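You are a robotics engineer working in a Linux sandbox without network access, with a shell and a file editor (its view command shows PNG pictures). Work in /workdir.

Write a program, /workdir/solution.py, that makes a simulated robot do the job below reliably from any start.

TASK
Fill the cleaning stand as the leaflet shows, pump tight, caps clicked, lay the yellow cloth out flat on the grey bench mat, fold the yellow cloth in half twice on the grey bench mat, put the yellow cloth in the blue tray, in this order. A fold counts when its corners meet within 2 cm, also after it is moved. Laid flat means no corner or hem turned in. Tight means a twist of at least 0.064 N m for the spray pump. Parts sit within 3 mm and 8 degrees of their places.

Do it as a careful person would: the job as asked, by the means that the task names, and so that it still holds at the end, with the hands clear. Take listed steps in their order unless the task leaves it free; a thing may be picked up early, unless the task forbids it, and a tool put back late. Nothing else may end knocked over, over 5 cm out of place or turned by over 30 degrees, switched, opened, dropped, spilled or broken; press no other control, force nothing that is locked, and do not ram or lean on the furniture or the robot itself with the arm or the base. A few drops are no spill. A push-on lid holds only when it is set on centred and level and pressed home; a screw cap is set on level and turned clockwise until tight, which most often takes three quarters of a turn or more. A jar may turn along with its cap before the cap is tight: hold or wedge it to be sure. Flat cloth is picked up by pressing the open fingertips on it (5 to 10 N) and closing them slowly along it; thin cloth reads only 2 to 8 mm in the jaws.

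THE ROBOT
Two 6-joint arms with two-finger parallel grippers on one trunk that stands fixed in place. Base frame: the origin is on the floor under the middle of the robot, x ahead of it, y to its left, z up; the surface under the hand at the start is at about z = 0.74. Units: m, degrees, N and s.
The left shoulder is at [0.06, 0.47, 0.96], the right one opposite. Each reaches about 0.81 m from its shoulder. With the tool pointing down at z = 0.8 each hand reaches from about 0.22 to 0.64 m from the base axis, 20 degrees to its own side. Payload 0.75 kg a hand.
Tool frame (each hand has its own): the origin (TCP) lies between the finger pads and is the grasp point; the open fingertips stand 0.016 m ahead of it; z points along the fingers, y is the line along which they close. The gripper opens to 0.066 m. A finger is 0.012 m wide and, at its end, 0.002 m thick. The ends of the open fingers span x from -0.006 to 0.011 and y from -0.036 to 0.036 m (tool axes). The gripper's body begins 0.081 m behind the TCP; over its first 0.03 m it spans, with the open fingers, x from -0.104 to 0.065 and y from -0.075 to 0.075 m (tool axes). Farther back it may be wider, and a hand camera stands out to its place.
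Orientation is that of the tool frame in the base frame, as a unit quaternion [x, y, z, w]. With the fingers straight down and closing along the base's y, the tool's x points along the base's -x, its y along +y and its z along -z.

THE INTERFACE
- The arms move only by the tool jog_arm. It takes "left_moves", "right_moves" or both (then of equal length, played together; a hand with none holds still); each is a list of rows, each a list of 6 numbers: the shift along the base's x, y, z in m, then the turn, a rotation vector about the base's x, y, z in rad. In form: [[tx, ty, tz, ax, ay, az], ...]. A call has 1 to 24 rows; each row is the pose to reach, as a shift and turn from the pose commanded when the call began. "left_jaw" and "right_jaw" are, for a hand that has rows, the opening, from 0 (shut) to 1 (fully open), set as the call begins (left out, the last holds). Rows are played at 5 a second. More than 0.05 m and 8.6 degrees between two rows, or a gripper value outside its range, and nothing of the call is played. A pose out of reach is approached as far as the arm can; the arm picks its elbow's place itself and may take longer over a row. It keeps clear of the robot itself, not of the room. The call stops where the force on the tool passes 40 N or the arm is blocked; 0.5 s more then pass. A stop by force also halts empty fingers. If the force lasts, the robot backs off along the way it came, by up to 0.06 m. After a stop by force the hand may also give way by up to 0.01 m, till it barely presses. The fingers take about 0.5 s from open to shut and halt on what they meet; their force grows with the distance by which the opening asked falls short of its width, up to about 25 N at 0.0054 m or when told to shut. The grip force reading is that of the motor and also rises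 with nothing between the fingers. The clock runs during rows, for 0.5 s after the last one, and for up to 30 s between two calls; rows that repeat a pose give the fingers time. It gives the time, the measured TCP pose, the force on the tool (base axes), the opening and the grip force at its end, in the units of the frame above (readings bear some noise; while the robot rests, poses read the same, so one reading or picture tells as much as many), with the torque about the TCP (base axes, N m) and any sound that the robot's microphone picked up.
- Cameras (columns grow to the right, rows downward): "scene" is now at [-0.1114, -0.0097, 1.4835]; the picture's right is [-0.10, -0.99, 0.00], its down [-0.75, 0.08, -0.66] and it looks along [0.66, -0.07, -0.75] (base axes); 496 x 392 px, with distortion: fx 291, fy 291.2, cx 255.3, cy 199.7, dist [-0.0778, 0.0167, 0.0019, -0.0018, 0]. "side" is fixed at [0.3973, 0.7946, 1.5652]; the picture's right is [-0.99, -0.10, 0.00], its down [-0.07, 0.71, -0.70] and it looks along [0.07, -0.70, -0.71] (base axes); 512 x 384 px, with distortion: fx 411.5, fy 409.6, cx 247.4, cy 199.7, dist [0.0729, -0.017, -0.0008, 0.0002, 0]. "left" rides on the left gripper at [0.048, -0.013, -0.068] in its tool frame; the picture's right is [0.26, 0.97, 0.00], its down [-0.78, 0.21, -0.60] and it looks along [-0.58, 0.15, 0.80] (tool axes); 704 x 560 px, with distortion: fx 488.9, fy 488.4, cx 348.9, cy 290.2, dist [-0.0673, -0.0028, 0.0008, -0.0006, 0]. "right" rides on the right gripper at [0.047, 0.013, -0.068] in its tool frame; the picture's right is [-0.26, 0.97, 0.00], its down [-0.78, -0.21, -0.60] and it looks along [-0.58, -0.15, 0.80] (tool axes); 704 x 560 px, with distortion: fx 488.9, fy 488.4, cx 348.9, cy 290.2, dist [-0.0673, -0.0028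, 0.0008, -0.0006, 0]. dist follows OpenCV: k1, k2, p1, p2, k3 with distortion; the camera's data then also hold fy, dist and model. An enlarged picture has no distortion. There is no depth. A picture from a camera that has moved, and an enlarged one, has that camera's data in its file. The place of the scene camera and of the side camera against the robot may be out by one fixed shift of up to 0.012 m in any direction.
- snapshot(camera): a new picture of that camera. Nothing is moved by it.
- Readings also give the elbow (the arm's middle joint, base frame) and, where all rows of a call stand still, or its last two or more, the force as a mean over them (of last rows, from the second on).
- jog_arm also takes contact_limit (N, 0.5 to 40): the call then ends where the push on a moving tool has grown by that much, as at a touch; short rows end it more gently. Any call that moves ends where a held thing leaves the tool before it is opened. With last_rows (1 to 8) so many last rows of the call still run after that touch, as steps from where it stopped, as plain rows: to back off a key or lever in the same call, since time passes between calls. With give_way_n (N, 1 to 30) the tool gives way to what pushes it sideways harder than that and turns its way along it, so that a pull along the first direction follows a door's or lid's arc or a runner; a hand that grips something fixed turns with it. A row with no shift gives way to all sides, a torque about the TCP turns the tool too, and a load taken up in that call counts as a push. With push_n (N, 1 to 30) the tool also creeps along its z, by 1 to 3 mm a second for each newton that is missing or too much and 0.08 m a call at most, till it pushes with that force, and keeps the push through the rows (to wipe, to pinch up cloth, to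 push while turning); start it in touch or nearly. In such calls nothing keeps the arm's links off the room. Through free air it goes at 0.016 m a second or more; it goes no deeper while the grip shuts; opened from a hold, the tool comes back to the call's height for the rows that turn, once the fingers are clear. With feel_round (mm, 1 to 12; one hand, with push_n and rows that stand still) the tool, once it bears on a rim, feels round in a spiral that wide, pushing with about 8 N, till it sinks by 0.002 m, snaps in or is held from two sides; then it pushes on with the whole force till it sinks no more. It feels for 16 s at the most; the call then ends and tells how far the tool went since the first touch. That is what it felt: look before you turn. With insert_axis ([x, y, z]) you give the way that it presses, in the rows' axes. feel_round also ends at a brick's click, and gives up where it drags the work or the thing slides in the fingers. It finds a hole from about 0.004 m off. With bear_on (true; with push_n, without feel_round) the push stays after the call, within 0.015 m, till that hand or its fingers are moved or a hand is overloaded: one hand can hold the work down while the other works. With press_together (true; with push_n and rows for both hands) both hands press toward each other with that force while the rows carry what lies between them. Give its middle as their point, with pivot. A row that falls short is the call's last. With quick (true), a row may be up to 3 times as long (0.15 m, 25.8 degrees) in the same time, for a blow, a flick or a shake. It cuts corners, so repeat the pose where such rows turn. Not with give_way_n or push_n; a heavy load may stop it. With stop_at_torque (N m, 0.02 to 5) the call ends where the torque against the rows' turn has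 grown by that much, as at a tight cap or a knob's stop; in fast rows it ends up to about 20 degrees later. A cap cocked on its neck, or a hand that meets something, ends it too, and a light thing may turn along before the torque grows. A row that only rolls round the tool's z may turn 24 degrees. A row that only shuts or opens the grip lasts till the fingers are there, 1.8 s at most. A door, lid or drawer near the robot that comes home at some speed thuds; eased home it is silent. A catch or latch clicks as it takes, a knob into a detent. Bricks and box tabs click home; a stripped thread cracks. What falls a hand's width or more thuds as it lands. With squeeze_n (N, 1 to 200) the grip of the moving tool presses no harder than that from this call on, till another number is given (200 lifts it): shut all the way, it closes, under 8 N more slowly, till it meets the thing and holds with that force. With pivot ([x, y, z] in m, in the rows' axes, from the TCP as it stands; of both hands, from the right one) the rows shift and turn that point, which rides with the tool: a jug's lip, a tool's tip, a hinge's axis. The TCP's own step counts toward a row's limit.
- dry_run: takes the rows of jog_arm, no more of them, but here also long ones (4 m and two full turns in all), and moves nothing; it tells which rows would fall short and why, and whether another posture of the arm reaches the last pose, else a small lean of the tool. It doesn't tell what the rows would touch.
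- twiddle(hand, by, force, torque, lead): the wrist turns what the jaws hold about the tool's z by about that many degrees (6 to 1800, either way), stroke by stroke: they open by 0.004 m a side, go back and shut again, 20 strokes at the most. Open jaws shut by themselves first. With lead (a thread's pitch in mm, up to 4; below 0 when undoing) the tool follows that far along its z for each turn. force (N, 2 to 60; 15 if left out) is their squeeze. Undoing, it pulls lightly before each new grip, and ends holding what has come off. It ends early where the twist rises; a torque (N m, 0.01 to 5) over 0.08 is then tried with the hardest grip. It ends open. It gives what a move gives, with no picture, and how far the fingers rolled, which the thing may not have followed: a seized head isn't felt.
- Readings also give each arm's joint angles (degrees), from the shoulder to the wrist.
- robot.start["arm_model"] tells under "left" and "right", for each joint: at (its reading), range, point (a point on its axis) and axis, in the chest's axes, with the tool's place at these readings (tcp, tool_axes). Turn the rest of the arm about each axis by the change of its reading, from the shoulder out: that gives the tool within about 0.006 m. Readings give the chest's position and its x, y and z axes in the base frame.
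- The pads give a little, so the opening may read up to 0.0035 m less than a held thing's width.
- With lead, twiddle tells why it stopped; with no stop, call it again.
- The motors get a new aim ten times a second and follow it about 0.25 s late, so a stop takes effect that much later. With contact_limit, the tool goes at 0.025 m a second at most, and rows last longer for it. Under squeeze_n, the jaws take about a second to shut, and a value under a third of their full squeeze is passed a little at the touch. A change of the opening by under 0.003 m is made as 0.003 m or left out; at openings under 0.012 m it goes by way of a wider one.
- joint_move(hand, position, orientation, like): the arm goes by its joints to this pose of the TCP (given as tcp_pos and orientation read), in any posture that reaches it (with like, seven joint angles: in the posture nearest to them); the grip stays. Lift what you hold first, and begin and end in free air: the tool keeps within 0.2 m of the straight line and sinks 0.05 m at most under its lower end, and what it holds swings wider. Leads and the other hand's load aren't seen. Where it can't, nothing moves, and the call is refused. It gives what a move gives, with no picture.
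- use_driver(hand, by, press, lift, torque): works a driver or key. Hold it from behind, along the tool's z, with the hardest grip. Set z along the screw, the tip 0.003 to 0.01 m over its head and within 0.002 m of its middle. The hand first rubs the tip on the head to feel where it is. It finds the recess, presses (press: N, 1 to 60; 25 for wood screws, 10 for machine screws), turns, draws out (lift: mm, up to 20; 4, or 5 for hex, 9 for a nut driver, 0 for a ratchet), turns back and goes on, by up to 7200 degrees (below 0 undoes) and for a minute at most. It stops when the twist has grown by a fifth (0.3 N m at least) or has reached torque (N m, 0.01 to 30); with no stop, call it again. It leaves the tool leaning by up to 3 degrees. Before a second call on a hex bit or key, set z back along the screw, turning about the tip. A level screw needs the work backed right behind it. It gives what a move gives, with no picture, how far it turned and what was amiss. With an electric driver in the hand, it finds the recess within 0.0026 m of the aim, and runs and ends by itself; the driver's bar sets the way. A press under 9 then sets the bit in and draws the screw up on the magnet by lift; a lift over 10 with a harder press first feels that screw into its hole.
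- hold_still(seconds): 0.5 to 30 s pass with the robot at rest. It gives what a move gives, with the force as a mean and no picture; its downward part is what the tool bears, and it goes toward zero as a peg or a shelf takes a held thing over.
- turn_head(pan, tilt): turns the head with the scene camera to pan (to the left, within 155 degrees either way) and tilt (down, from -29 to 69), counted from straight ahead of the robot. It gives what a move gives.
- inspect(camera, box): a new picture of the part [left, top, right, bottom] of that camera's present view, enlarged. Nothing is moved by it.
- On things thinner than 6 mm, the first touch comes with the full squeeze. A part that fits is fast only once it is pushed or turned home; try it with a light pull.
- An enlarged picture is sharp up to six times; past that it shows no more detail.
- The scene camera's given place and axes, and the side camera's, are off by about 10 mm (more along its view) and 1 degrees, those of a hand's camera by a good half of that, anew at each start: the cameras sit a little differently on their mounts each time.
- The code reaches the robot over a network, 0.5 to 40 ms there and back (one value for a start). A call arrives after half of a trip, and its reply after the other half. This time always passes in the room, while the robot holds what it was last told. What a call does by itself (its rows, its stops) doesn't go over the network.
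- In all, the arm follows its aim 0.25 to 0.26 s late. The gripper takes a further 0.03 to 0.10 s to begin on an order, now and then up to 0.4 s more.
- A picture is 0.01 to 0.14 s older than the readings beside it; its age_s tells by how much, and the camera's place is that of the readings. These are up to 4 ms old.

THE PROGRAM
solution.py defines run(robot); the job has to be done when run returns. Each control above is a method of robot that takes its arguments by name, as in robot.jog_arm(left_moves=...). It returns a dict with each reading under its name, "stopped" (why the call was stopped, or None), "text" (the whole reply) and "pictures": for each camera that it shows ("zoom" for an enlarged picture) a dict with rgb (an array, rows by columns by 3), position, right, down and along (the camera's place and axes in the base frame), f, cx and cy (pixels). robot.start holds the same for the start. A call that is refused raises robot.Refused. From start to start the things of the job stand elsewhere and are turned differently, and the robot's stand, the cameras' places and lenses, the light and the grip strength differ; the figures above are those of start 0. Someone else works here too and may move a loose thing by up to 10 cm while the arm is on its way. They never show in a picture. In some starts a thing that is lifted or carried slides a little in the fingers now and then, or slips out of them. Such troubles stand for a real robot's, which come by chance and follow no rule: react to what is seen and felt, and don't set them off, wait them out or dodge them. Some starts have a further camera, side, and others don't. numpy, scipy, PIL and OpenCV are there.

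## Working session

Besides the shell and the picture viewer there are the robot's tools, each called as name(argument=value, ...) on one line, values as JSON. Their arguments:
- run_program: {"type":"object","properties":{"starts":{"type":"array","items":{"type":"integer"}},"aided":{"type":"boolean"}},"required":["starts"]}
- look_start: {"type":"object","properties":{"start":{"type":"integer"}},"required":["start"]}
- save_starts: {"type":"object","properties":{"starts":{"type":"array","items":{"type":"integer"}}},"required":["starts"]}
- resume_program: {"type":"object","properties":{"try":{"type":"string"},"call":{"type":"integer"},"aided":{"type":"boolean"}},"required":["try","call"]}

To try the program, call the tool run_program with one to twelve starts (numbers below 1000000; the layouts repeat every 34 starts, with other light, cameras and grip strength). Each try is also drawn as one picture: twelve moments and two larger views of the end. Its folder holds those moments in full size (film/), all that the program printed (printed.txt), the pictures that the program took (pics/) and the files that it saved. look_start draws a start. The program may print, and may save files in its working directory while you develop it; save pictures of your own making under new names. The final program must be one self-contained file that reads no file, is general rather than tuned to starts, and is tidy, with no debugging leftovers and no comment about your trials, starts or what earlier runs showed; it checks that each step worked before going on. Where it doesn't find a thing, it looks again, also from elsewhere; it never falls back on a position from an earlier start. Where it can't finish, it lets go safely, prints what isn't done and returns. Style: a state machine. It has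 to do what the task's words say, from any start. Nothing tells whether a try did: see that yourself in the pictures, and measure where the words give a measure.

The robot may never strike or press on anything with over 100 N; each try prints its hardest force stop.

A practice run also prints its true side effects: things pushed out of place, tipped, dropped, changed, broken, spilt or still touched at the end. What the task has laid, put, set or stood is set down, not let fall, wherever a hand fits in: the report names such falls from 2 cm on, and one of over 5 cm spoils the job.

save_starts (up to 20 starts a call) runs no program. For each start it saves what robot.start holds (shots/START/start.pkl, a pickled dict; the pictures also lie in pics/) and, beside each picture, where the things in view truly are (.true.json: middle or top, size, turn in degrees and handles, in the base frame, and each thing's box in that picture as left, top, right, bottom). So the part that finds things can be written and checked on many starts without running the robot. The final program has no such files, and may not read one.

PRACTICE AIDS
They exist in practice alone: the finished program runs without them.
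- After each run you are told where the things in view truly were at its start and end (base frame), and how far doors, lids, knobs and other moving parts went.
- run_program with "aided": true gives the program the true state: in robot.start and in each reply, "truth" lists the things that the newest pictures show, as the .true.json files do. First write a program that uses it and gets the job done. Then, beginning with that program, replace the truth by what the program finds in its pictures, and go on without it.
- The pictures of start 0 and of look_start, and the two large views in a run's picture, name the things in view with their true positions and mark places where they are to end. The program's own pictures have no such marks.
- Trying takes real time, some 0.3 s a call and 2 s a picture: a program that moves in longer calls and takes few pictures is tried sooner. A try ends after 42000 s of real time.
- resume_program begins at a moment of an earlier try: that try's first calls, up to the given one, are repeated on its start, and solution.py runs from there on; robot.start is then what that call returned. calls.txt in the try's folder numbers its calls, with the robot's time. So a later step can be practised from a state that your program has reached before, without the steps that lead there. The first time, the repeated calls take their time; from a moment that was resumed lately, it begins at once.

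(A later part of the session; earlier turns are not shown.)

```bash
cd /workdir && sed -n 278,302p parts/p85_cloth.py; cat dev/e_common.py dev/e_probe.py dev/harness.py dev/mk.py dev/build.py; cat dev/e7.py | head -40
```

```text
    def open_up(self, outline, boldness):
        """Do the likeliest thing to get the cloth flat; with more boldness, unlikelier things get their turn.

        A cloth that is still small after it has hung from two corners, and no larger than before, is stuck in itself.
        """
        stuck, self.area_when_hung = outline.area < min(1.08 * self.area_when_hung, 0.62 * CLOTH_SIDE ** 2), 0.0
        place = self.work_place()
        options = [(worth * np.exp(boldness * self.chance.normal()), corners)
                   for worth, corners in self.choices(outline, place, stuck)]
        for worth, corners in sorted(options, key=lambda option: -option[0]):
            try:
                pinches, waypoints = (self.plan_hang(place, *corners) if len(corners) == 2 else
                                      cheapest(self.plan_drag, [(hand, place, *corners, stuck) for hand in HANDS]))
            except Trouble:
                continue
            note("  ACTION", worth, [(c.place[:2], c.quality) for c in corners], "stuck", stuck)
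            for (hand, near), corner in zip(self.peek(pinches).items(), corners):
                tip = corner.place + corner.inward * 0.006
                seen = near.height_on_ray(outline.view.pose.p, tip)
                if seen is None:
                    raise Trouble("the cloth is not where it was")
                pinches[hand].shift(seen - tip)
            self.take(pinches)
            self.sweep(waypoints)
            if len(corners) == 2:
import os
S=int(os.getcwd().split('start')[-1])
def rep(c,h,tag='',goal=None):
    a=c.arms[h]; m=(goal or a.pose).offset_to(a.pose)
    note(tag,'p',a.pose.p*1e3,'err',m[:3]*1e3,m[3:]/DEG,'lag',(a.aim-a.q)/DEG,'F',TAP.last.get(h+'_contact_force'),'T',TAP.last.get(h+'_wrist_torque'),'w',a.width)
def begin(robot):
    c=Cell(robot); b=Bench(c)
    for h in HANDS: c.anchor(h,PARKED[h])
    b.survey(); v=c.calibration.values
    note('cal',v[:6]/DEG,v[6:9]/MM,v[12:18]/DEG,v[18:21]/MM,v[24:27]/MM,v[27:]/DEG)
    pickle.dump(v,open('cal.pkl','wb')); save(b)
    for n,t in b.things.items():
        if n in robot.truth and n in PARTS: note('found',n,(t.point(t.shape.height/2)-robot.truth[n]['centre'])*1e3)
    note('missing',set(PARTS)-set(b.things))
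    return c,b
def save(b):
    os.makedirs('state',exist_ok=True)
    pickle.dump(dict(things={n:(t.pose.p,t.pose.R) for n,t in b.things.items()},mounted=b.mounted,mat=b.mat,heap=b.heap,cal=b.cell.calibration.values),open('state/%04d.pkl'%TAP.n,'wb'))
def shape_of(n): return PARTS[n].shape if n in PARTS else FIXTURES[n][0] if n in FIXTURES else POST if n=='post' else LEAFLET
def restore(b,f):
    d=pickle.load(open(f,'rb')); b.things={n:Thing(shape_of(n),Pose(*v)) for n,v in d['things'].items()}; b.mounted=d['mounted']; b.mat=d['mat']; b.heap=d['heap']
    if b.cell: b.cell.calibration.values[:]=d['cal']
def tru(n):
    t=TAP.truth.get(n); return t and (t['centre'],t['tilt'],t['yaw'],t['foot_top_z'])
def cloth_truth(tag):
    t=TAP.truth.get('yellow cloth')
    if not t: return
    C=np.array(t['own_corners']); D=length(C[:,None]-C[None])
    note('  TRUE',tag,'open',t['lies_open'],'top',t['top_z'],(C*1e3).ravel().round().astype(int),'d01 12 23 30 02 13',(D[[0,1,2,3,0,1],[1,2,3,0,2,3]]*1e3).round().astype(int))
def probe(tag,name=None):
    c,b=JOB.cell,JOB.bench
    if tag=='survey':
        v=c.calibration.values; pickle.dump(v,open('cal.pkl','wb')); save(b)
        note('  found',[(n[-6:],((t.point(t.shape.height/2)-TAP.truth[n]['centre'])*1e3).round(1).tolist()) for n,t in b.things.items() if n in TAP.truth and n in PARTS],'missing',set(PARTS)-set(b.things))
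    elif tag=='twist':
        T=TAP.last['left_wrist_torque']; a=c.arms['left']; lag=(a.aim-a.q)[5]/DEG
        c.view('scene',b.things['spray bottle'].point(0.06),0.07); p,bo=TAP.truth.get('spray pump'),TAP.truth.get('spray bottle')
        if p and bo: note('  TRUE twist Tz',T[2],'lag %.2f'%lag,'pump',p['yaw'],'bottle',bo['yaw'],'rel',(p['yaw']-bo['yaw']+180)%360-180,'z',p['centre'][2],bo['centre'][2],'tilt',p['tilt'],bo['tilt'])
    elif tag=='mounted':
        save(b)
        if TAP.truth: note('  TRUE',name,tru(name),tru(MOUNTS[name][0]))
    elif tag=='judge':
        save(b); cloth_truth(tag)
    elif tag=='released':
        for h in name: c.view(h)
    elif TAP.truth:
        tips=[a.pose.p for h,a in c.arms.items() if h in JOB.folder.holding]
        pts=np.array(tips+[np.array(p) for p in TAP.truth['yellow cloth']['own_corners']]+[at_height(p,TABLE) for p in tips])
        c.view('scene',pts,0.05); cloth_truth(tag)
"""Dev wrapper: logs calls and notes; used as solution.py's helper."""
import pickle,time,re,os,sys,traceback
import numpy as np
np.set_printoptions(precision=2,suppress=True,linewidth=220)
class Tap:
    def __init__(s,robot):
        s.r=robot; s.Refused=robot.Refused; s.start=robot.start; s.n=0; s.t=0; s.f=open('log.pkl','wb'); s.txt=open('notes.txt','w'); s.truth={}; s.t0=time.time(); s.npic=0; s.tag=''
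        s.keep('start',{},robot.start)
    def keep(s,name,k,r):
        for t in r.get('truth',[]): s.truth[t['name']]=t
        s.t=r.get('t',s.t); s.last=r
        e={a:b for a,b in r.items() if a!='pictures'}; e['pics']={c:{a:b for a,b in p.items() if a!='rgb'} for c,p in r['pictures'].items()}; e['n']=s.n; e['args']=k
        if name!='start':
            import cv2
            for c,p in r['pictures'].items():
                os.makedirs('img',exist_ok=True); cv2.imwrite('img/%04d.png'%s.n,p['rgb'][...,::-1],[cv2.IMWRITE_PNG_COMPRESSION,1])
        pickle.dump((name,e),s.f); s.f.flush()
        extra=[l for l in r.get('text','').split('\n') if not re.match(r"(t:|left[_ ]|right[_ ]|chest |head pan|taken|[\d.]+ times|truth)",l) and l.strip()]
        if name!='start' and (extra or r.get('stopped')): s.note('  <',name,r.get('stopped') or '','|',' / '.join(extra)[:300])
    def __getattr__(s,name):
        def f(**k):
            try: r=getattr(s.r,name)(**k)
            except s.Refused as e: s.note('  < REFUSED',name,e); raise
            s.n+=1; s.keep(name,k,r); return r
        return f
    def note(s,*w): print('[%d %.0fs]'%(s.n,s.t),*w,file=s.txt,flush=True)
    def end(s): s.note('END wall %.0f cpu %.0f'%(time.time()-s.t0,time.process_time()))
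def read_log(run):
    f=open(run+'/log.pkl','rb'); L=[]
    while True:
        try: L.append(pickle.load(f))
        except Exception: return L
"""mk.py exp.py -> solution.py = parts + experiment (which defines exp(robot))"""
import sys,build
src=build.source().replace('def run(robot)','def run_job(robot)')
src+='\n\nimport sys,traceback,pickle,time\nsys.path.insert(0,"/workdir/dev")\nfrom harness import Tap\ncv2.setNumThreads(1)\n'+open(sys.argv[1]).read()+'''
def run(robot):
    global note,TAP
    TAP=Tap(robot); note=TAP.note
    try: exp(TAP)
    except Exception: note(traceback.format_exc())
    TAP.end()
'''
open('/workdir/solution.py','w').write(src); compile(src,'solution.py','exec')
import glob,sys
def source(): return ''.join(open(f).read() for f in sorted(glob.glob('/workdir/parts/p*.py'))).rstrip()+'\n'
def load():
    import types
    m=types.ModuleType('sol'); sys.modules['sol']=m
    open('/workdir/out/sol_src.py','w').write(source())
    exec(compile(source(),'/workdir/out/sol_src.py','exec'),m.__dict__); return m
exec(open('/workdir/dev/e_common.py').read())
exec(open('/workdir/dev/e_probe.py').read())
VARIANT['brush']=[0,0.015][S%2]
def exp(robot):
    global JOB
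    JOB=Job(robot)
    if S in OVERDO:
        old=JOB.tighten
        def tighten():
            nxt=old()
            if 'spray pump' in JOB.fastened:
                global TIGHT_TWIST,TURN_BETWEEN_LOOKS
                note('OVERDO'); TIGHT_TWIST=0.9; TURN_BETWEEN_LOOKS=0; JOB.fitter.tighten(13); note('down',JOB.fitter.screwed_down()); probe('mounted','spray pump')
            return nxt
        JOB.tighten=tighten
    JOB.run()
OVERDO=(71,38)
```

```bash
cd /workdir && cat parts/p55_things.py parts/p65_bench.py parts/p70_plan.py
```

```text
# ---------------------------------------------------------------- the things of the job

class Rest:
    """A way in which a thing may rest on the table, with the spots of colour that it then shows.

    A spot is (x, y, z, radius, colour) in mm, before the thing is turned to one of its yaws; the
    radius brings the spot round to the side that faces the camera. Blanks are spots just beside
    the thing, which lack its first colour.
    """

    def __init__(self, pose, spots, blanks, yaws=(0,)):
        self.pose, self.spots, self.yaws = pose, spots, np.array(yaws) * DEG
        self.blanks = [(x, y, *spots[0][2:]) for x, y in blanks]


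def around(reach):
    return [(reach, 0), (-reach, 0), (0, reach), (0, -reach)]


def standing(shape, bands, foot=0):
    spots = [(0, 0, foot + z, radius, colour) for radius, z, colour in bands]
    return Rest(Pose(UP * foot * MM, np.eye(3)), spots, around(shape.radius / MM + 12))


def in_block(shape, bands):
    return standing(shape, bands, HOLE_FLOOR / MM)


def upside_down(shape, bands):
    return Rest(Pose(UP * shape.height, rot_y(np.pi)), standing(shape, bands).spots, around(shape.radius / MM + 12))


def lying(shape, bands, pitch=0):
    R = rot_y((90 + pitch) * DEG)
    lowest = (shape.profile[:, 1] * R[2, 2] - shape.profile[:, 0] * np.cos(pitch * DEG)).min()
    pose = Pose([-bands[0][1] * MM, 0, -lowest], R)
    spots = [(*(pose.world(UP * z * MM) / MM), 0, colour) for _, z, colour in bands]
    return Rest(pose, spots, around(shape.radius / MM + 12)[2:], range(0, 360, 10))


def head_down(shape, bands):
    return lying(shape, bands, 4)


class Part:
    """A loose part: its shape, its bands of colour as (radius, height, colour), and its rests, the likeliest first.

    Each grip is (height on the part, distance ahead of the TCP) in mm; only the first serves for mounting it.
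    """

    def __init__(self, shape, bands, rests, grips, squeeze):
        self.shape, self.bands, self.squeeze = shape, bands, squeeze
        self.rests = [rest(shape, bands) for rest in rests]
        self.grips = np.array(grips) * MM
        self.skin = shape.skin()


class Grip:
    """A hold on a part, with the fingers leaning off its axis; held is the part's pose in the tool's axes."""

    def __init__(self, name, lean, height, ahead, aside=0.003):
        self.name, self.part, self.height = name, PARTS[name], height
        self.width = 2 * self.part.shape.radius_at(height)
        R = rot_y(np.pi + lean)
        self.held = Pose([aside, 0, ahead] - R[:, 2] * height, R)

    def opening(self, gap):
        return min(self.width + gap, JAW_SPAN)


HOLE_FLOOR = 4 * MM
PARTS = {
    "dust blower": Part(
        Turned([(14.3, 0), (14.8, 1), (14.8, 21.4), (20, 32.4), (22.8, 43.6), (21.8, 55.4), (15.6, 67.4),
                (6.4, 76.5), (5.4, 78.4), (4.7, 86.1), (2.4, 92.2), (1.6, 118)], [(5.4, 78.4)]),
        [(22, 48, "orange"), (14.8, 12, "orange"), (12, 70, "orange"), (4, 86, "dark")],
        (standing, lying), grips=[(46, 7)], squeeze=10),
    "dust brush": Part(
        Turned([(6.7, 0), (6.7, 84.4), (8.3, 99.4), (8, 106.2), (4.2, 110)], [(6.7, 70), (6.7, 84.4)]),
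        [(6.7, 40, "red"), (6.7, 60, "red"), (8, 98, "dark")],
        (in_block, lying), grips=[(60, 6)], squeeze=18),
    "green cap": Part(
        Turned([(12.6, 0), (12.6, 15), (11.8, 16)], [(11.8, 16)], 1.5),
        [(0, 15, "green"), (12.6, 7, "green")],
        (standing, lying, upside_down), grips=[(9.5, 11)], squeeze=20),
    "blue cap": Part(
        Turned([(11, 0), (11, 19.1), (9.5, 21.5)], [(9.5, 21.5)], 1.5),
        [(0, 20, "blue"), (11, 9, "blue")],
        (standing, lying, upside_down), grips=[(12.5, 10)], squeeze=20),
    "spray bottle": Part(
        Turned([(15.8, 0), (16.8, 1), (16.8, 61.2), (16.6, 63.6), (14.4, 68.4), (8.5, 71.8), (8.5, 81.6)],
               [(16.8, 25.4), (16.8, 59.2), (6.2, 81.6)]),
        [(16.8, 34, "navy"), (16.8, 52, "navy"), (13, 69, "white")],
        (standing, lying), grips=[(48, 5)], squeeze=15),
    "spray pump": Part(
        Turned([(1.3, 0), (1.3, 45), (3.6, 48.5), (3.6, 58.5), (11.2, 58.5), (11.2, 70.5), (9, 72), (9, 76),
                (6.6, 76.5), (6.6, 88.5)], spacing=1.5),
        [(11.2, 66, "black"), (11.2, 61, "black"), (6.6, 83, "white")],
        (head_down,), grips=[(64.5, 10), (84, 12.5)], squeeze=20),
    "swab tube": Part(
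        Turned([(11.7, 0), (12.2, 0.7), (12.2, 66.8), (10.8, 67.8), (10.8, 75)], [(12.2, 29.2), (12.2, 59)]),
        [(0, 75, "white"), (12.2, 14, "dim")],
        (standing, lying), grips=[(52, 6)], squeeze=15),
}

# Where each part goes, in the leaflet's order: on what, how high on it, and the height of the rim that it passes.
MOUNTS = {"spray bottle": ("stand", 4, 26.5), "spray pump": ("spray bottle", 20, 81.6),
          "blue cap": ("spray pump", 71, 88.5), "dust brush": ("stand", 4, 26.5), "swab tube": ("stand", 4, 26.5),
          "green cap": ("swab tube", 66.5, 75), "dust blower": ("stand", 4, 26.5)}
HOLES = {"spray bottle": (-62.3, 4.4, 17.5), "dust brush": (-14, 4.4, 7.2),
         "swab tube": (22, 4.4, 12.4), "dust blower": (68.2, 4.4, 15.3)}
UNTURNED = Pose(np.zeros(3), np.eye(3))
FIXTURES = {
    "stand": (Slab((200, 67, 26.5), 5, list(HOLES.values())),
              Rest(UNTURNED, [(x, y, 26, 0, "dark") for x in range(-90, 91, 36) for y in (-20, 0, 25)],
                   [(x, y) for x in (-80, 0, 80) for y in (-70, 45)] + [(x, y) for x in (-114, 114) for y in (-15, 15)],
                   range(-126, -53, 3))),
    "block": (Slab((110, 48, 24), 4),
              Rest(UNTURNED, [(x, y, 22, 0, "wood") for x in (-46, 0, 46) for y in (-16, 16)],
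                   [(x, y) for x in (-40, 40) for y in (-50, 50)] + [(-70, 0), (70, 0)], range(-180, 0, 5))),
    "tray": (Tray((210, 210, 22), 14, spacing=6),
             Rest(UNTURNED, [(x, y, 14, 0, "blue") for x in (-88, 0, 88) for y in (-88, 0, 88)],
                  around(124), range(-45, 45, 5))),
}
POST = Turned([(11, 0), (11, 64)])
LEAFLET, LEAFLET_LEAN = Slab((282, 420, 4), 0, spacing=12), 20 * DEG


# ---------------------------------------------------------------- the bench

PARKED = {"left": Pose([0.22, 0.56, 1.05], tool_down(0)), "right": Pose([0.24, -0.52, 1.05], tool_down(0))}
# Viewpoints round the stand: x from the stand, y, z and the hand's yaw in degrees.
VIEWPOINTS = {"left": [(-0.20, 0.46, 0.97, -50), (-0.30, 0.34, 1.03, -80), (-0.26, 0.17, 0.96, -5),
                       (-0.08, 0.10, 0.96, 60), (-0.07, 0.34, 0.99, -55)],
              "right": [(-0.07, -0.12, 0.96, 40), (-0.08, -0.12, 1.08, 120), (-0.07, -0.30, 0.96, 120),
                        (-0.23, -0.30, 1.02, 30), (-0.29, -0.14, 0.98, 70)]}
PLATFORM_EDGE = np.array([0.178, 0.862])  # x and z of the upper front edge of the robot's body
IN_REACH = np.min([length((CELLS - SHOULDER[hand])[..., :2]) for hand in HANDS], 0) < 0.76


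class Bench:
    """Where the things on the bench are, and how much room there is between them."""

    def __init__(self, cell):
        self.cell = cell
        self.things = {}
        self.mounted = set()
        self.mat = np.ones(CELLS.shape[:2], bool)
        self.heap = np.zeros(CELLS.shape[:2])

    def survey(self):
        """Look round the stand with all cameras, calibrate them, and find everything."""
        cell = self.cell
        cell.call("turn_head", pan=3, tilt=50)
        wide = cell.view("scene")
        guesses = likely_poses(FIXTURES["stand"][1], [wide], find_mat([wide]), 1)
        if not guesses:
            raise Trouble("the stand is not in sight")
        stand = guesses[0][1].p + UP * 0.03
        views = [cell.view("scene", stand + [-0.1, 0, 0], 0.27), cell.view("scene", stand + [0.1, -0.04, 0.08], 0.22)]
        views += self.look_round(stand)
        support = cell.calibration.solve(views)
        if any(sum(count >= 12 for view, count in zip(views, support) if view.camera == camera) < least
               for camera, least in (("scene", 1), ("left", 3), ("right", 3))):
            raise Trouble("the cameras do not see enough of the same features")
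        wide.pose = cell.calibration.camera_pose("scene", wide.basis)
        for view in views + [wide]:
            cell.hide_arms(view)
        self.mat = find_mat([wide])
        self.things = {"leaflet": find_leaflet(cell.calibration.landmarks, at_height(stand, TABLE), self.mat, wide)}
        views += self.overview()
        for name in list(FIXTURES) + list(PARTS):
            if not self.locate(name, views) and name in ("stand", "tray"):
                raise Trouble(f"the {name} is not in sight")

    def look_round(self, target):
        """Pictures of a place from both hands' cameras, taken from all sides."""
        cell, views = self.cell, []
        for spots in zip(*VIEWPOINTS.values()):
            cell.move_both({hand: looking_at(hand, [min(target[0], 0.62) + x, y, z], yaw * DEG, target + [0.02, 0, 0.02])
                            for hand, (x, y, z, yaw) in zip(VIEWPOINTS, spots)}, 0.045, dict.fromkeys(HANDS, JAW_SPAN))
            views += [cell.view(hand) for hand in HANDS]
        cell.move_both(PARKED, 0.045)
        return views

    def mat_point(self, ahead, right):
        """The point of the mat that far from its near left corner."""
        cells = CELLS[self.mat]
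        return np.array([cells[:, 0].min() + ahead, cells[:, 1].max() - right, TABLE])

    def overview(self):
        """Enlarged pictures of the whole mat; they also tell where the cloth lies."""
        views = [self.cell.view("scene", self.mat_point(0.21, right), 0.2) for right in (0.17, 0.46, 0.72)]
        self.mark_cloth(views)
        return views

    def mark_cloth(self, views):
        cloth = ndimage.binary_opening(votes(views, CELLS, 8, 0, "yellow") > 0.4)
        self.heap = np.minimum(0.006 * cloth + ndimage.distance_transform_edt(cloth) * CELL, 0.055)

    def open_cells(self, but):
        """The cells on and beside the mat on which no other thing is known to stand."""
        allowed = ndimage.binary_dilation(self.mat, iterations=4) & IN_REACH
        for name, thing in self.things.items():
            if name == "leaflet":
                local = thing.pose.local(CELLS)
                allowed &= (local[..., 2] > 0) | (np.abs(local[..., 1]) > LEAFLET.size[1] / 2)
            elif name != but and {name, but} - {"block", "post", "dust brush"}:
                allowed &= ~ndimage.binary_fill_holes(thing.distance(CELLS + UP * 0.011) < 0.004)
        return allowed

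    def others(self, *but):
        return [thing for name, thing in self.things.items() if name not in but]

    def locate(self, name, views):
        """Search the views for a thing, in each way that it may rest; returns whether it was found."""
        shape, *rests = FIXTURES[name] if name in FIXTURES else (PARTS[name].shape, *PARTS[name].rests)
        allowed, matches = self.open_cells(name), []
        for rest in rests:
            colour, edges, thing = search(shape, rest, views, allowed, self.others(name, "post"))
            if colour > 0.2 and edges > 0.33 or name == "tray" and colour > 0.4:
                matches.append((edges * colour ** 0.3, thing))
                if edges > 0.6:
                    break
        if not matches:
            self.things.pop(name, None)
            return False
        thing = self.things[name] = max(matches, key=lambda match: match[0])[1]
        if name == "dust brush" and "block" in self.things and "post" not in self.things:
            block = self.things["block"].pose.p
            self.things["post"] = Thing(POST, Pose(at_height(2 * block - thing.pose.p, TABLE), np.eye(3)))
        return True

    def find_again(self, name):
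        """Search for a thing round its last place; where it is hidden, it counts as unmoved."""
        known = self.things[name]
        if not self.locate(name, [self.cell.view("scene", known.pose.p, 0.25)]):
            self.things[name] = known

    def forget(self, name):
        self.things.pop(name, None)
        self.mounted.discard(name)

    def refresh(self, more_views=()):
        """Check that the loose parts are where they were, and search for those that are not."""
        views = self.overview() + list(more_views)
        for name in [name for name in PARTS if name in self.things and name not in self.mounted]:
            thing, others = Thing(PARTS[name].shape, self.things[name].pose), self.others(name)
            share = colour_share(name, thing, views, others)
            if share is not None and share < 0.3 and fit_edges(thing, views, table_freedom(thing, 2 * MM), others) < 0.45:
                del self.things[name]
        for name in PARTS:
            if name not in self.things:
                self.locate(name, views)

    def room(self, points, ignore=()):
        """How far each of the points keeps from the things and the robot's body."""
        heap = cell_values(self.heap, points) * ("cloth" not in ignore)
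        room = np.where(heap > 0, np.maximum(points[:, 2] - TABLE - heap, 0.004), 1.0)
        room = np.minimum(room, length(np.maximum(points[:, ::2] - PLATFORM_EDGE, 0)))
        for name, thing in self.things.items():
            if name not in ignore:
                room = np.minimum(room, thing.distance(points))
        return room

    def arm_room(self, hand, pose, width, ignore=()):
        """How far the arm keeps from everything; the fingers may come nearer than the rest, and reach the table."""
        points = arm_skin(hand, pose, width)
        fingers, rest = points[:len(FINGER_SKIN)], points[len(FINGER_SKIN):]
        rest = rest[(rest[:, 2] < TABLE + 0.18) | (self.things["leaflet"].distance(rest) < 0.05)]
        room = min(self.room(fingers, ignore).min(), 3 * (fingers[:, 2].min() - TABLE) + 0.008)
        return min(room, self.room(rest, ignore).min() - 0.006, rest[:, 2].min() - TABLE - 0.01) if len(rest) else room


# ---------------------------------------------------------------- planning grips and routes

HOVER = Pose([0.018, 0, -0.06], np.eye(3))
PICKING_GAPS, LEAVING_GAPS = (0.02, 0.008), (0.009,)
LEAST_ROOM, GOOD_ROOM = 0.0005, 0.012


def posture_cost(hand, pose):
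    """How awkward the arm's posture is, counted like degrees of lean."""
    q = inverse(hand, pose) / DEG
    return abs(q[5]) / 20 + abs(q[3]) / 8 + max(0, 36 - q[2]) * 0.7 + max(0, q[4] - 105)


def pulled_in(hand, pose):
    """The pose, brought toward the shoulder if the arm falls short of it."""
    inward = unit((SHOULDER[hand] - pose.p) * [1, 1, 0])
    for shift in np.arange(0, 0.15, 0.005):
        if inverse(hand, pose.shifted(inward * shift))[2] > 20 * DEG:
            break
    return pose.shifted(inward * shift)


class Stance:
    """A tool pose round a part, with the gap that the open fingers leave, and what it costs."""

    def __init__(self, cost, tool=None, gap=0.0):
        self.cost, self.tool, self.gap = cost, tool, gap


class Transfer:
    """A way to take a part from one pose to another."""

    def __init__(self, cost, hand, grip, pick, place):
        self.cost, self.hand, self.grip, self.pick, self.place = cost + pick.cost + place.cost, hand, grip, pick, place


def grips_between(name, start, end, mounting):
    """The grips, with their costs, that may serve to take a part from one pose to the other."""
    part, upright = PARTS[name], [abs(pose.R[2, 2]) > 0.7 for pose in (start, end)]
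    if all(upright):
        leans = [(abs(lean) * (1 if lean >= 0 else 1.5), lean) for lean in range(-40, 41, 5)]
    elif any(upright):
        leans = [(abs(size - 46) + 12 * (lean > 0), lean) for size in range(38, 71, 8) for lean in (-size, size)]
    else:
        leans = [(abs(size - 90), lean) for size in (66, 90, 110) for lean in (-size, size)]
    grips = []
    for k, (height, ahead) in enumerate(part.grips[:1 if mounting else None]):
        if not all(upright):
            ahead = max(ahead, 0.018 - part.shape.radius_at(height))
        grips += [(cost + 15 * k, Grip(name, lean * DEG, height, ahead)) for cost, lean in leans]
    return sorted(grips, key=lambda pair: pair[0])


class Planner:
    """Finds grips and routes that the arms can reach and that keep clear of the things."""

    def __init__(self, bench):
        self.bench = bench

    def stance(self, hand, grip, pose, gaps, rise, worst=np.inf, base=None):
        """The best stance round the axis of a part at that pose, which has to go up or down by rise there."""
        if abs(pose.R[2, 2]) > 0.7:
            rolls = [(0, roll) for roll in np.arange(0, 360, 12) * DEG]
        else:
            upward = bearing(pose.R.T @ UP * np.sign(-grip.held.R[2, 0]))
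            rolls = [(abs(off) * 0.7, upward + off * DEG) for off in (-30, -15, 0, 15, 30)]
        tools = [(cost, pose * Pose(np.zeros(3), rot_z(roll)) * grip.held.inverse()) for cost, roll in rolls]
        tools = [(cost + posture_cost(hand, tool), tool) for cost, tool in tools if tool.R[2, 2] < -0.3 and all(
            within_reach(hand, near) for near in (tool, tool.shifted(UP * rise), tool * HOVER))]
        best, ignore = Stance(worst), [grip.name, base]
        for (cost, tool), gap in itertools.product(sorted(tools, key=lambda pair: pair[0]), gaps):
            cost += (gaps[0] - gap) / MM
            if cost < best.cost:
                room = GOOD_ROOM
                for near in (tool, tool.toward(tool * HOVER, 0.4), tool * HOVER, tool.shifted(UP * rise)):
                    room = room if room < LEAST_ROOM else min(room, self.bench.arm_room(hand, near, grip.opening(gap), ignore))
                cost += 30 * (1 - room / GOOD_ROOM) + 40 * (room < 0.003)
                if room >= LEAST_ROOM and cost < best.cost:
                    best = Stance(cost, tool, gap)
        return best

    def transfer(self, name, start, end, rise, worst=np.inf):
        """The best single transfer of a part between two poses, or None; it has a rise where it is mounted."""
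        best, base = None, MOUNTS[name][0] if rise and MOUNTS[name][0] in PARTS else None
        for (cost, grip), hand in itertools.product(grips_between(name, start, end, rise > 0), HANDS):
            limit = (best.cost if best else worst) - cost
            if limit > 0:
                place = self.stance(hand, grip, end, LEAVING_GAPS, rise + 0.025, limit, base)
                pick = place.tool and self.stance(hand, grip, start, PICKING_GAPS, 0.03, limit - place.cost)
                if pick and pick.tool:
                    best = Transfer(cost, hand, grip, pick, place)
        return best

    def free_spots(self, name):
        """Roomy places on the mat that both hands reach, the nearest to the stand first."""
        bench = self.bench
        cells = CELLS[::8, ::8][ndimage.binary_erosion(bench.mat & (bench.heap == 0), iterations=10)[::8, ::8]]
        cells = cells[(bench.room(cells + UP * 0.02, [name]) > 0.055) & (cells[:, 0] > 0.27)]
        far = np.max([length((cells - SHOULDER[hand])[:, :2]) for hand in HANDS], 0)
        return cells[np.argsort(far + 0.3 * length(cells - bench.things["stand"].pose.p))]

    def relay(self, name, start, end, rise):
        """The first of two transfers by way of a free spot on the mat, or None."""
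        rest, best = PARTS[name].rests[0 if name != "dust brush" else 1], None
        for spot in self.free_spots(name)[:40:4]:
            for yaw in rest.yaws[::4]:
                between = Pose(spot, rot_z(yaw)) * rest.pose
                second = self.transfer(name, between, end, rise, best.cost if best else np.inf)
                first = second and self.transfer(name, start, between, 0, best.cost - second.cost if best else np.inf)
                if first:
                    first.cost += second.cost
                    best = first
            if best and best.cost < 70:
                break
        return best

    def route(self, hand, start, goal, width, load=None, step=0.04):
        """Poses that go up as far as is needed, across, and down to the goal; load is the grip on a part."""
        cargo = load.held.world(load.part.skin) if load else np.zeros((0, 3))
        ignore, lowest = [load.name] if load else [], np.r_[cargo, finger_skin(width)]

        def room(pose):
            own = self.bench.arm_room(hand, pose, width, ignore)
            return min(own, self.bench.room(pose.world(cargo), ignore).min(), pose.world(cargo)[:, 2].min() - TABLE) if load else own

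        at_ends = [min(room(pose), 0.016) - 0.003 for pose in (start, goal)]
        for level in np.arange(0.02, 0.3, 0.02):
            tops = [pulled_in(hand, pose.shifted(UP * max(0, TABLE + level - pose.world(lowest)[:, 2].min())))
                    for pose in (start, goal)]
            if any(room(pose) < least for end, top, least in zip((start, goal), tops, at_ends)
                   for pose in straight(hand, end, top, 0.015)):
                continue
            for way in (straight, by_joints):
                probes = way(hand, *tops, 0.015)
                if all(within_reach(hand, pose, 10 * DEG) for pose in probes) and all(
                        room(pose) > min(0.016, *(least + 0.4 * length(pose.p - end.p) for end, least in zip((start, goal), at_ends)))
                        for pose in probes):
                    legs = [straight(hand, start, tops[0], 0.03), way(hand, *tops, step), straight(hand, tops[1], goal, 0.03)]
                    return [leg for leg, (a, b) in zip(legs, ((start, tops[0]), tops, (tops[1], goal)))
                            if leg is legs[1] or length(a.p - b.p) > 0.002]
        raise Trouble(f"the {hand} hand finds no clear route")
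```

```bash
cd /workdir && cat dev/t_tw.py && ls runs | tail -12 && cd dev && python3 t_tw.py 014 | cut -c1-900 | head -60
```

```text
import sys,re,glob
for d in sorted(glob.glob('/workdir/runs/%s_*'%sys.argv[1])):
    out=[]
    for l in open(d+'/notes.txt'):
        w=l.split()
        if 'twisted' in l: t=w[4]; z=re.findall(r'-?\d+\.?\d*',l.split('[')[2])[2]
        elif 'TRUE twist' in l: out.append('%s(%d,%d,%s,%s)'%(t.replace('0.','.'),float(w[13]),float(w[11]),w[15][3:].ljust(2,'0'),z[:3]))
        elif 'screwed' in l: out.append('S%s%s\n   '%(w[3][0],w[4][:4]))
        elif 'Trouble in tighten' in l: out.append('!%s %s\n   '%(w[0],l.split(':')[1][:20]))
        elif 'TRUE spray pump' in l or 'TRUE blue' in l:
            y=re.findall(r'\], (\d+), (-?[\d.]+),',l); out.append('<%s>'%(' '.join(a[1] for a in y)))
    print(d.split('_')[-1],' '.join(out))
013_start25
013_start38
013_start71
013_start8
014_start105
014_start107
014_start108
014_start114
014_start116
014_start124
014_start126
014_start127
start105 <-123.0 -98.0> ![69  the spray pump is n
   
start107 <71.0 -62.0> .07(98,-66,16,3.1) .06(46,-64,15,1.5) .06(-5,-63,13,-0.) .03(-52,-63,13,-0.) .05(-102,-60,09,-5.) .07(-147,-61,08,-6.) -.01(174,-70,10,-5.) SF2.76
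    <103.0 -71.0> .09(133,-69,07,1.7) .10(82,-69,07,1.4) .05(30,-67,06,1.1) .04(-15,-68,06,0.4) .05(-63,-67,05,-3.) .09(-110,-67,05,-4.) -.03(-144,-81,06,-3.) SF4.95
    <129.0 -87.0> .11(-170,-96,06,1.3) .23(140,-96,06,2.3) .25(133,-96,06,2.8) ![114  the pump has slippe
    .30(133,-124,04,-1.) ST6.39
    <3.0 -130.0> <178.0 3.0> <178.0 3.0>
start108 <68.0 143.0> .05(-116,147,14,1.2) .09(-167,147,14,0.8) .04(144,147,13,-0.) .02(99,145,12,-1.) .01(49,148,11,-3.) -.03(1,149,10,-3.) .12(-40,143,11,-2.) SF3.25
    <105.0 145.0> .16(-86,150,09,-1.) .08(-136,148,11,0.3) .08(-179,142,10,0.0) .00(139,137,09,-1.) .14(98,134,08,-2.) .08(55,128,07,-2.) -.00(23,113,07,-2.) SF5.63
    <132.0 110.0> .08(-18,112,05,0.9) .20(-67,112,05,2.7) .14(-76,113,05,3.2) .11(-75,85,04,1.7) ![129  the pump has slippe
    .22(-76,53,09,3.7) ST6.03
    <-29.0 46.0> <147.0 -29.0> <147.0 -29.0>
start114 <-162.0 -61.0> .07(-141,-61,14,1.0) .11(170,-62,15,1.9) .11(121,-62,14,0.4) .00(81,-69,13,-0.) .04(37,-72,10,-3.) .06(-8,-72,10,-2.) .04(-53,-75,09,-2.) SF1.90
    <-130.0 -78.0> .12(-92,-78,07,0.3) .11(-142,-78,07,2.7) .10(168,-78,07,2.3) .09(129,-86,06,1.4) .04(81,-86,06,-2.) .10(38,-90,05,-3.) -.01(-9,-91,05,-3.) SF4.77
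    <-100.0 -91.0> .15(-38,-102,05,1.5) .23(-88,-102,05,3.9) .14(-101,-103,04,3.5) .07(-100,-128,04,2.4) .08(-100,-130,04,-1.) ![137  the pump has slippe
    .30(-93,-130,04,0.2) ST4.80
    <132.0 -135.0> <-2.0 132.0> <-2.0 132.0>
start116 <54.0 -58.0> .02(67,-59,11,2.9) .07(12,-60,11,3.2) .06(-45,-60,11,2.8) .05(-96,-60,11,-0.) .05(-151,-60,11,-0.) -.00(162,-60,11,0.1) SF-0.7
    <99.0 -60.0> .03(110,-60,10,3.7) .07(52,-60,10,3.0) .07(-4,-60,09,2.1) .02(-60,-60,08,0.6) .05(-117,-60,08,-1.) .02(-164,-60,08,-1.) SF2.09
    <134.0 -62.0> .05(146,-60,08,2.2) .02(88,-60,08,2.0) .09(32,-60,06,0.7) .01(-22,-60,06,-1.) .02(-77,-60,05,-1.) -.00(-123,-60,05,-2.) SF4.55
    <176.0 -61.0> .08(-169,-60,05,2.8) .20(165,-60,05,3.4) .20(159,-60,05,3.1) ![146  the pump has slippe
    .13(159,-63,04,3.2) ![160  the pump has slippe
    .12(-168,-60,05,7.1) ST6.20
    <132.0 -60.0> <-47.0 132.0> <-47.0 132.0>
start124 <-130.0 -12.0> .04(-168,-10,18,0.6) .00(136,-8,16,-1.) .08(81,-7,15,-4.) .04(6,0,18,-0.) .07(-49,0,15,-5.) .05(-105,0,17,-3.) ![81  the spray pump does
    <-112.0 0.0> .06(-152,0,18,2.5) .06(162,-2,18,1.9) .11(121,-7,17,0.9) .04(70,-3,14,-2.) .06(6,0,11,-2.) .05(-41,-1,11,-3.) .04(-91,0,09,-6.) .02(-139,0,09,-6.) SF1.89
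    <-143.0 -3.0> .04(-179,-1,08,-0.) .06(133,0,08,-1.) .01(85,0,07,-2.) .03(37,0,07,-2.) .07(1,0,07,4.9) .05(-47,0,06,4.5) .08(-94,0,06,3.1) .03(-141,0,06,2.4) SF4.42
    <-142.0 0.0> .07(-179,0,05,2.8) .08(133,0,05,1.9) .10(86,0,05,-0.) .22(68,0,04,-1.) .22(63,0,05,3.1) .24(59,-10,04,2.6) ST5.73
    <47.0 -11.0> <-55.0 47.0>
start126 <68.0 84.0> .05(-55,86,10,2.1) .04(-104,86,09,1.5) .08(-152,87,09,1.0) .01(160,89,09,0.2) .05(112,90,08,-0.) .03(64,90,08,-0.) .07(26,90,07,2.7) .01(-22,90,07,2.3) .03(-69,90,07,1.8) .03(-113,90,06,0.4) .05(-157,90,06,-0.) .03(155,90,06,-1.) SF5.37
    <-115.0 90.0> .09(106,90,05,2.2) .07(48,90,05,1.8) .13(-3,86,04,0.8) .23(-15,86,04,-1.) ![108  the pump has slippe
    .17(-15,80,04,2.6) ![122  the pump has slippe
    .23(-15,83,04,3.0) ST7.38
    <67.0 82.0> <76.0 66.0> <76.0 67.0>
start127 <-106.0 -57.0> .06(-103,-60,20,3.) .01(-158,-60,15,-1.) .01(146,-60,19,3.4) .10(93,-60,14,-1.) .05(33,-60,12,-2.) .11(-5,-76,11,-3.) SF0.59
    <-83.0 -78.0> .06(-37,-68,13,-2.) .13(-39,-117,11,-4.) .00(-51,-142,13,-3.) .21(-70,180,14,-1.) .05(-105,178,08,-1.) .12(-154,-180,08,-0.) .05(162,-180,08,-1.) .09(123,172,08,-0.) SF2.60
    <-66.0 172.0> .06(72,176,07,-1.) .09(30,168,12,3.5) ![154  the pump has slippe
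    .03(-38,170,06,-1.) .07(-83,163,12,3.7) ![175  the pump has slippe
    ![187  the pump has slippe
    .01(-120,124,05,-1.) .12(-143,104,05,-1.) .08(-179,91,05,-1.) .16(170,59,05,-0.) .02(125,55,05,-1.) .22(105,44,06,0.7) SF5.31
    <149.0 43.0> ![230  the pump has slippe
    ![242  the pump has slippe
    <-35.0 145.0> <-35.0 145.0>
```

```bash
cd /workdir && for s in 124 127; do echo == $s; awk '/STATE tighten/{n++} n==1' runs/014_start$s/notes.txt | head -16 | cut -c1-170; grep -m1 -B3 "TRUE spray pump" runs/014_start$s/notes.txt | cut -c1-200; done
```

```text
== 124
[54 83s] STATE tighten spray pump
[57 91s]   hover spray pump 0.7857142857142857 [-1.26  0.96 -0.97]
[58 93s]   at [0.63 0.95 2.04]
[59 94s]   width 21.3 22.4
[60 97s]   twisted 8 0.04 [-0.35  4.67  0.63] [-4.2 -0.2  3. ] 0.0215
[61 97s]   TRUE twist Tz 0.06 lag 0.21 pump -178.0 bottle -10.0 rel -168.0 z 0.818 0.787 tilt 1 4
[62 99s]   twisted 15 0.00 [ 4.95 -0.63 -1.7 ] [ 3.3 -7.4  6.9] 0.0215
[63 99s]   TRUE twist Tz 0.06 lag 0.34 pump 128.0 bottle -8.0 rel 136.0 z 0.816 0.787 tilt 3 4
[64 101s]   twisted 22 0.08 [ 3.41 -8.52 -4.06] [ 22.4 -18.2  -0.5] 0.0215
[65 101s]   TRUE twist Tz 0.12 lag 0.55 pump 74.0 bottle -7.0 rel 81.0 z 0.815 0.787 tilt 4 5
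[69 109s]   at [0.83 1.23 1.42]
[70 110s]   width 21.5 22.4
[71 113s]   twisted 8 0.04 [-1.35  6.87 -0.73] [-18.7  11.7   1.4] 0.0215
[72 113s]   TRUE twist Tz 0.03 lag 0.22 pump 6.0 bottle 0.0 rel 6.0 z 0.818 0.787 tilt 3 6
[73 115s]   twisted 15 0.07 [ 6.28  0.55 -5.19] [10.  -9.8  7.5] 0.0215
[74 115s]   TRUE twist Tz 0.12 lag 0.64 pump -49.0 bottle 0.0 rel -49.0 z 0.815 0.787 tilt 4 6
[49 78s]   caught [ 0.14  1.88 -3.09]
[50 80s]   in [1.68 1.73 1.79]
[54 83s]   mounted spray pump 0.7960526315789473 [-0.51 -0.06  4.38] 1.7615504521181118
[54 83s]   TRUE spray pump ([0.549, 0.157, 0.812], 7, -130.0, [0.767, 0.858]) ([0.549, 0.157, 0.786], 0, -12.0, [0.745, 0.827])
== 127
[68 116s] STATE tighten spray pump
[71 124s]   hover spray pump 0.7581699346405228 [ 1.72 -1.52  0.21]
[72 126s]   at [1.45 0.93 2.75]
[73 127s]   width 21.7 22.4
[74 130s]   twisted 8 0.06 [5.45 4.5  3.  ] [-7.1  4.1 -4.8] 0.022
[75 130s]   TRUE twist Tz 0.05 lag 0.45 pump -163.0 bottle -60.0 rel -103.0 z 0.82 0.787 tilt 3 5
[76 132s]   twisted 15 0.01 [ 8.74 -3.05 -1.7 ] [-17.4   9.2  -0.1] 0.022
[77 132s]   TRUE twist Tz 0.03 lag 0.56 pump 142.0 bottle -60.0 rel -158.0 z 0.815 0.787 tilt 2 5
[81 139s]   at [-0.75  0.26  1.41]
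[82 141s]   width 21.5 22.4
[83 143s]   twisted 8 0.01 [4.7  4.4  3.42] [ 18.7 -15.8   0.2] 0.0217
[84 143s]   TRUE twist Tz 0.01 lag 0.19 pump 86.0 bottle -60.0 rel 146.0 z 0.819 0.787 tilt 2 5
[85 145s]   twisted 15 0.10 [ 7.15 -4.65 -1.65] [-23.7  12.5   0.3] 0.0215
[86 145s]   TRUE twist Tz 0.12 lag 0.66 pump 33.0 bottle -60.0 rel 93.0 z 0.814 0.787 tilt 3 4
[90 152s]   at [-0.27  2.    2.85]
[91 154s]   width 21.2 22.4
[63 110s]   caught [-0.2   0.63 -2.52]
[64 113s]   in [0.   1.26 2.99]
[68 116s]   mounted spray pump 0.6006711409395973 [0.66 0.01 1.78] 1.5450979301166177
[68 116s]   TRUE spray pump ([0.55, 0.106, 0.812], 7, -106.0, [0.767, 0.858]) ([0.549, 0.107, 0.786], 0, -57.0, [0.745, 0.827])
```

```bash
cd /workdir/dev && cat > t_tw2.py <<'E'
import sys,re,glob,numpy as np
from harness import read_log
from scipy.spatial.transform import Rotation as R
for d in sorted(glob.glob('/workdir/runs/%s_*'%sys.argv[1])):
    L={e['n']:e for _,e in read_log(d)}; out=[]
    for l in open(d+'/notes.txt'):
        w=l.split()
        if 'twisted' in l:
            n=int(w[0][1:]); o=np.array([float(x) for x in re.findall(r'-?\d+\.?\d*(?:e[-+]\d+)?',l.split('[')[2].split(']')[0])]); M=R.from_quat(L[n]['left_orientation']).as_matrix()
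            out.append('%s(%.0f,%.0f,%.0f|%.0f)'%(w[4].replace('0.','.'),o@M[:,0],o@M[:,1],o[2],L[n]['left_grip_width']*1e3))
        elif 'screwed' in l: out.append('S\n   ')
        elif 'Trouble in tighten' in l: out.append('!\n   ')
    print(d.split('_')[-1],' '.join(out))
E
python3 t_tw2.py 014
```

```text
start105 !
   
start107 .07(-3,5,3|22) .06(-1,9,2|22) .06(1,8,-0|22) .03(-2,7,-1|22) .05(-0,7,-5|22) .07(0,6,-6|22) -.01(-0,4,-5|22) S
    .09(-2,5,2|22) .10(2,4,1|22) .05(2,3,1|22) .04(-3,3,0|22) .05(-2,5,-3|22) .09(0,4,-5|22) -.03(0,2,-4|22) S
    .11(-4,5,1|22) .23(0,6,2|22) .25(-2,3,3|22) !
    .30(-4,5,-1|22) S
   
start108 .05(-3,6,1|22) .09(0,7,1|22) .04(1,7,-0|22) .02(-2,7,-1|22) .01(-2,8,-3|22) -.03(1,7,-4|22) .12(1,6,-2|22) S
    .16(-4,6,-1|22) .08(-1,8,0|22) .08(0,6,0|22) .00(-4,5,-1|22) .14(-3,6,-2|22) .08(-0,5,-3|22) -.00(-0,4,-2|22) S
    .08(-3,5,1|22) .20(0,5,3|22) .14(-1,2,3|22) .11(-5,5,2|22) !
    .22(-4,6,4|22) S
   
start114 .07(-2,7,1|22) .11(1,7,2|22) .11(0,8,0|22) .00(-2,7,-1|22) .04(-2,7,-3|22) .06(1,5,-3|22) .04(-1,3,-3|22) S
    .12(-3,3,0|22) .11(-1,3,3|22) .10(0,3,2|22) .09(-4,5,1|22) .04(-3,6,-2|22) .10(1,6,-4|22) -.01(1,4,-3|22) S
    .15(-4,3,2|22) .23(-3,3,4|22) .14(-0,3,4|22) .07(-4,6,2|22) .08(-8,6,-2|21) !
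    .30(-5,3,0|22) S
   
start116 .02(0,7,3|21) .07(3,6,3|21) .06(-0,6,3|21) .05(-2,7,-0|22) .05(4,6,-0|21) -.00(2,6,0|21) S
    .03(0,7,4|22) .07(4,4,3|22) .07(1,5,2|22) .02(-3,7,1|22) .05(3,6,-1|22) .02(3,5,-1|22) S
    .05(1,7,2|22) .02(4,5,2|22) .09(1,6,1|22) .01(-2,7,-1|22) .02(4,6,-2|22) -.00(2,6,-2|22) S
    .08(0,7,3|22) .20(2,3,3|22) .20(-4,1,3|21) !
    .13(-6,5,3|22) !
    .12(-2,7,7|21) S
   
start124 .04(1,5,1|22) .00(-3,4,-2|22) .08(-6,7,-4|22) .04(3,6,-1|22) .07(-2,5,-5|22) .05(-2,8,-3|22) !
    .06(2,8,3|22) .06(0,7,2|22) .11(-5,6,1|21) .04(-3,8,-2|22) .06(5,6,-3|22) .05(2,6,-3|22) .04(-2,6,-7|22) .02(0,8,-6|22) S
    .04(4,4,-0|22) .06(-0,4,-1|22) .01(-3,6,-2|22) .03(0,7,-2|22) .07(3,4,5|21) .05(-0,5,5|21) .08(-3,7,3|21) .03(1,7,2|22) S
    .07(4,4,3|22) .08(0,5,2|22) .10(-3,7,-1|22) .22(-3,7,-1|22) .22(2,4,3|22) .24(-2,4,3|22) S
   
start126 .05(-1,7,2|22) .04(2,6,2|22) .08(-1,4,1|22) .01(-2,5,0|22) .05(1,6,-0|22) .03(3,4,-0|22) .07(0,7,3|22) .01(2,6,2|22) .03(-0,6,2|22) .03(-2,6,0|22) .05(1,6,-1|22) .03(3,4,-1|22) S
    .09(-0,7,2|22) .07(4,5,2|22) .13(-2,4,1|22) .23(-6,5,-1|22) !
    .17(-6,6,3|22) !
    .23(-7,6,3|22) S
   
start127 .06(-1,7,3|22) .01(-2,9,-2|22) .01(-1,6,3|22) .10(-3,8,-2|22) .05(1,2,-3|22) .11(-4,5,-4|22) S
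    .06(2,1,-3|24) .13(-5,3,-4|24) .00(1,1,-3|23) .21(-6,4,-2|24) .05(0,2,-1|22) .12(-5,4,-1|22) .05(2,3,-1|22) .09(-4,4,-0|22) S
    .06(1,3,-1|22) .09(-5,6,4|22) !
    .03(2,1,-1|22) .07(-4,6,4|22) !
    !
    .01(0,2,-2|22) .12(-5,3,-2|22) .08(-0,1,-1|22) .16(-7,5,-1|22) .02(-0,2,-1|22) .22(-7,4,1|22) S
    !
    !
   
```

```bash
cd /workdir && grep -B4 "Trouble in tighten" runs/014_start127/notes.txt | grep -v "TRUE\|STATE" | cut -c1-190 | head -30; dev/pics.sh 014_start127 "TRUE twist" 140 245
```

```text
[152 232s]   at [-0.81 -0.13  3.04]
[153 234s]   width 21.5 22.4
[154 235s]   < jog_arm stopped in row 3 (left hand): the force on the tool passed its limit at 40 N (the readings are from after the stop); the commanded pose is now the measured one | stops
[154 235s] Trouble in tighten: the pump has slipped in the fingers.
--
[173 262s]   at [-0.4  -1.17  2.44]
[174 263s]   < jog_arm  | stops so far: 1, the hardest at 40 N
[174 263s]   width 21.5 22.4
[175 264s]   < jog_arm stopped in row 3 (left hand): the force on the tool passed its limit at 40 N (the readings are from after the stop); the commanded pose is now the measured one | stops
[175 264s] Trouble in tighten: the pump has slipped in the fingers.
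--
[185 278s]   at [ 0.74 -0.32  1.99]
[186 280s]   < jog_arm  | stops so far: 2, the hardest at 40 N
[186 280s]   width 21.2 22.4
[187 281s]   < jog_arm stopped in row 4 (left hand): the force on the tool passed its limit at 40 N (the readings are from after the stop); the commanded pose is now the measured one | stops
[187 281s] Trouble in tighten: the pump has slipped in the fingers.
--
[228 335s]   at [1.04 0.97 1.33]
[229 337s]   < jog_arm  | stops so far: 3, the hardest at 40 N
[229 337s]   width 21.2 22.4
[230 338s]   < jog_arm stopped in row 4 (left hand): the force on the tool passed its limit at 40 N (the readings are from after the stop); the commanded pose is now the measured one | stops
[230 338s] Trouble in tighten: the pump has slipped in the fingers.
--
[240 352s]   at [1.3  0.51 1.55]
[241 354s]   < jog_arm  | stops so far: 4, the hardest at 40 N
[241 354s]   width 21.2 22.4
[242 355s]   < jog_arm stopped in row 4 (left hand): the force on the tool passed its limit at 40 N (the readings are from after the stop); the commanded pose is now the measured one | stops
[242 355s] Trouble in tighten: the pump has slipped in the fingers.
```

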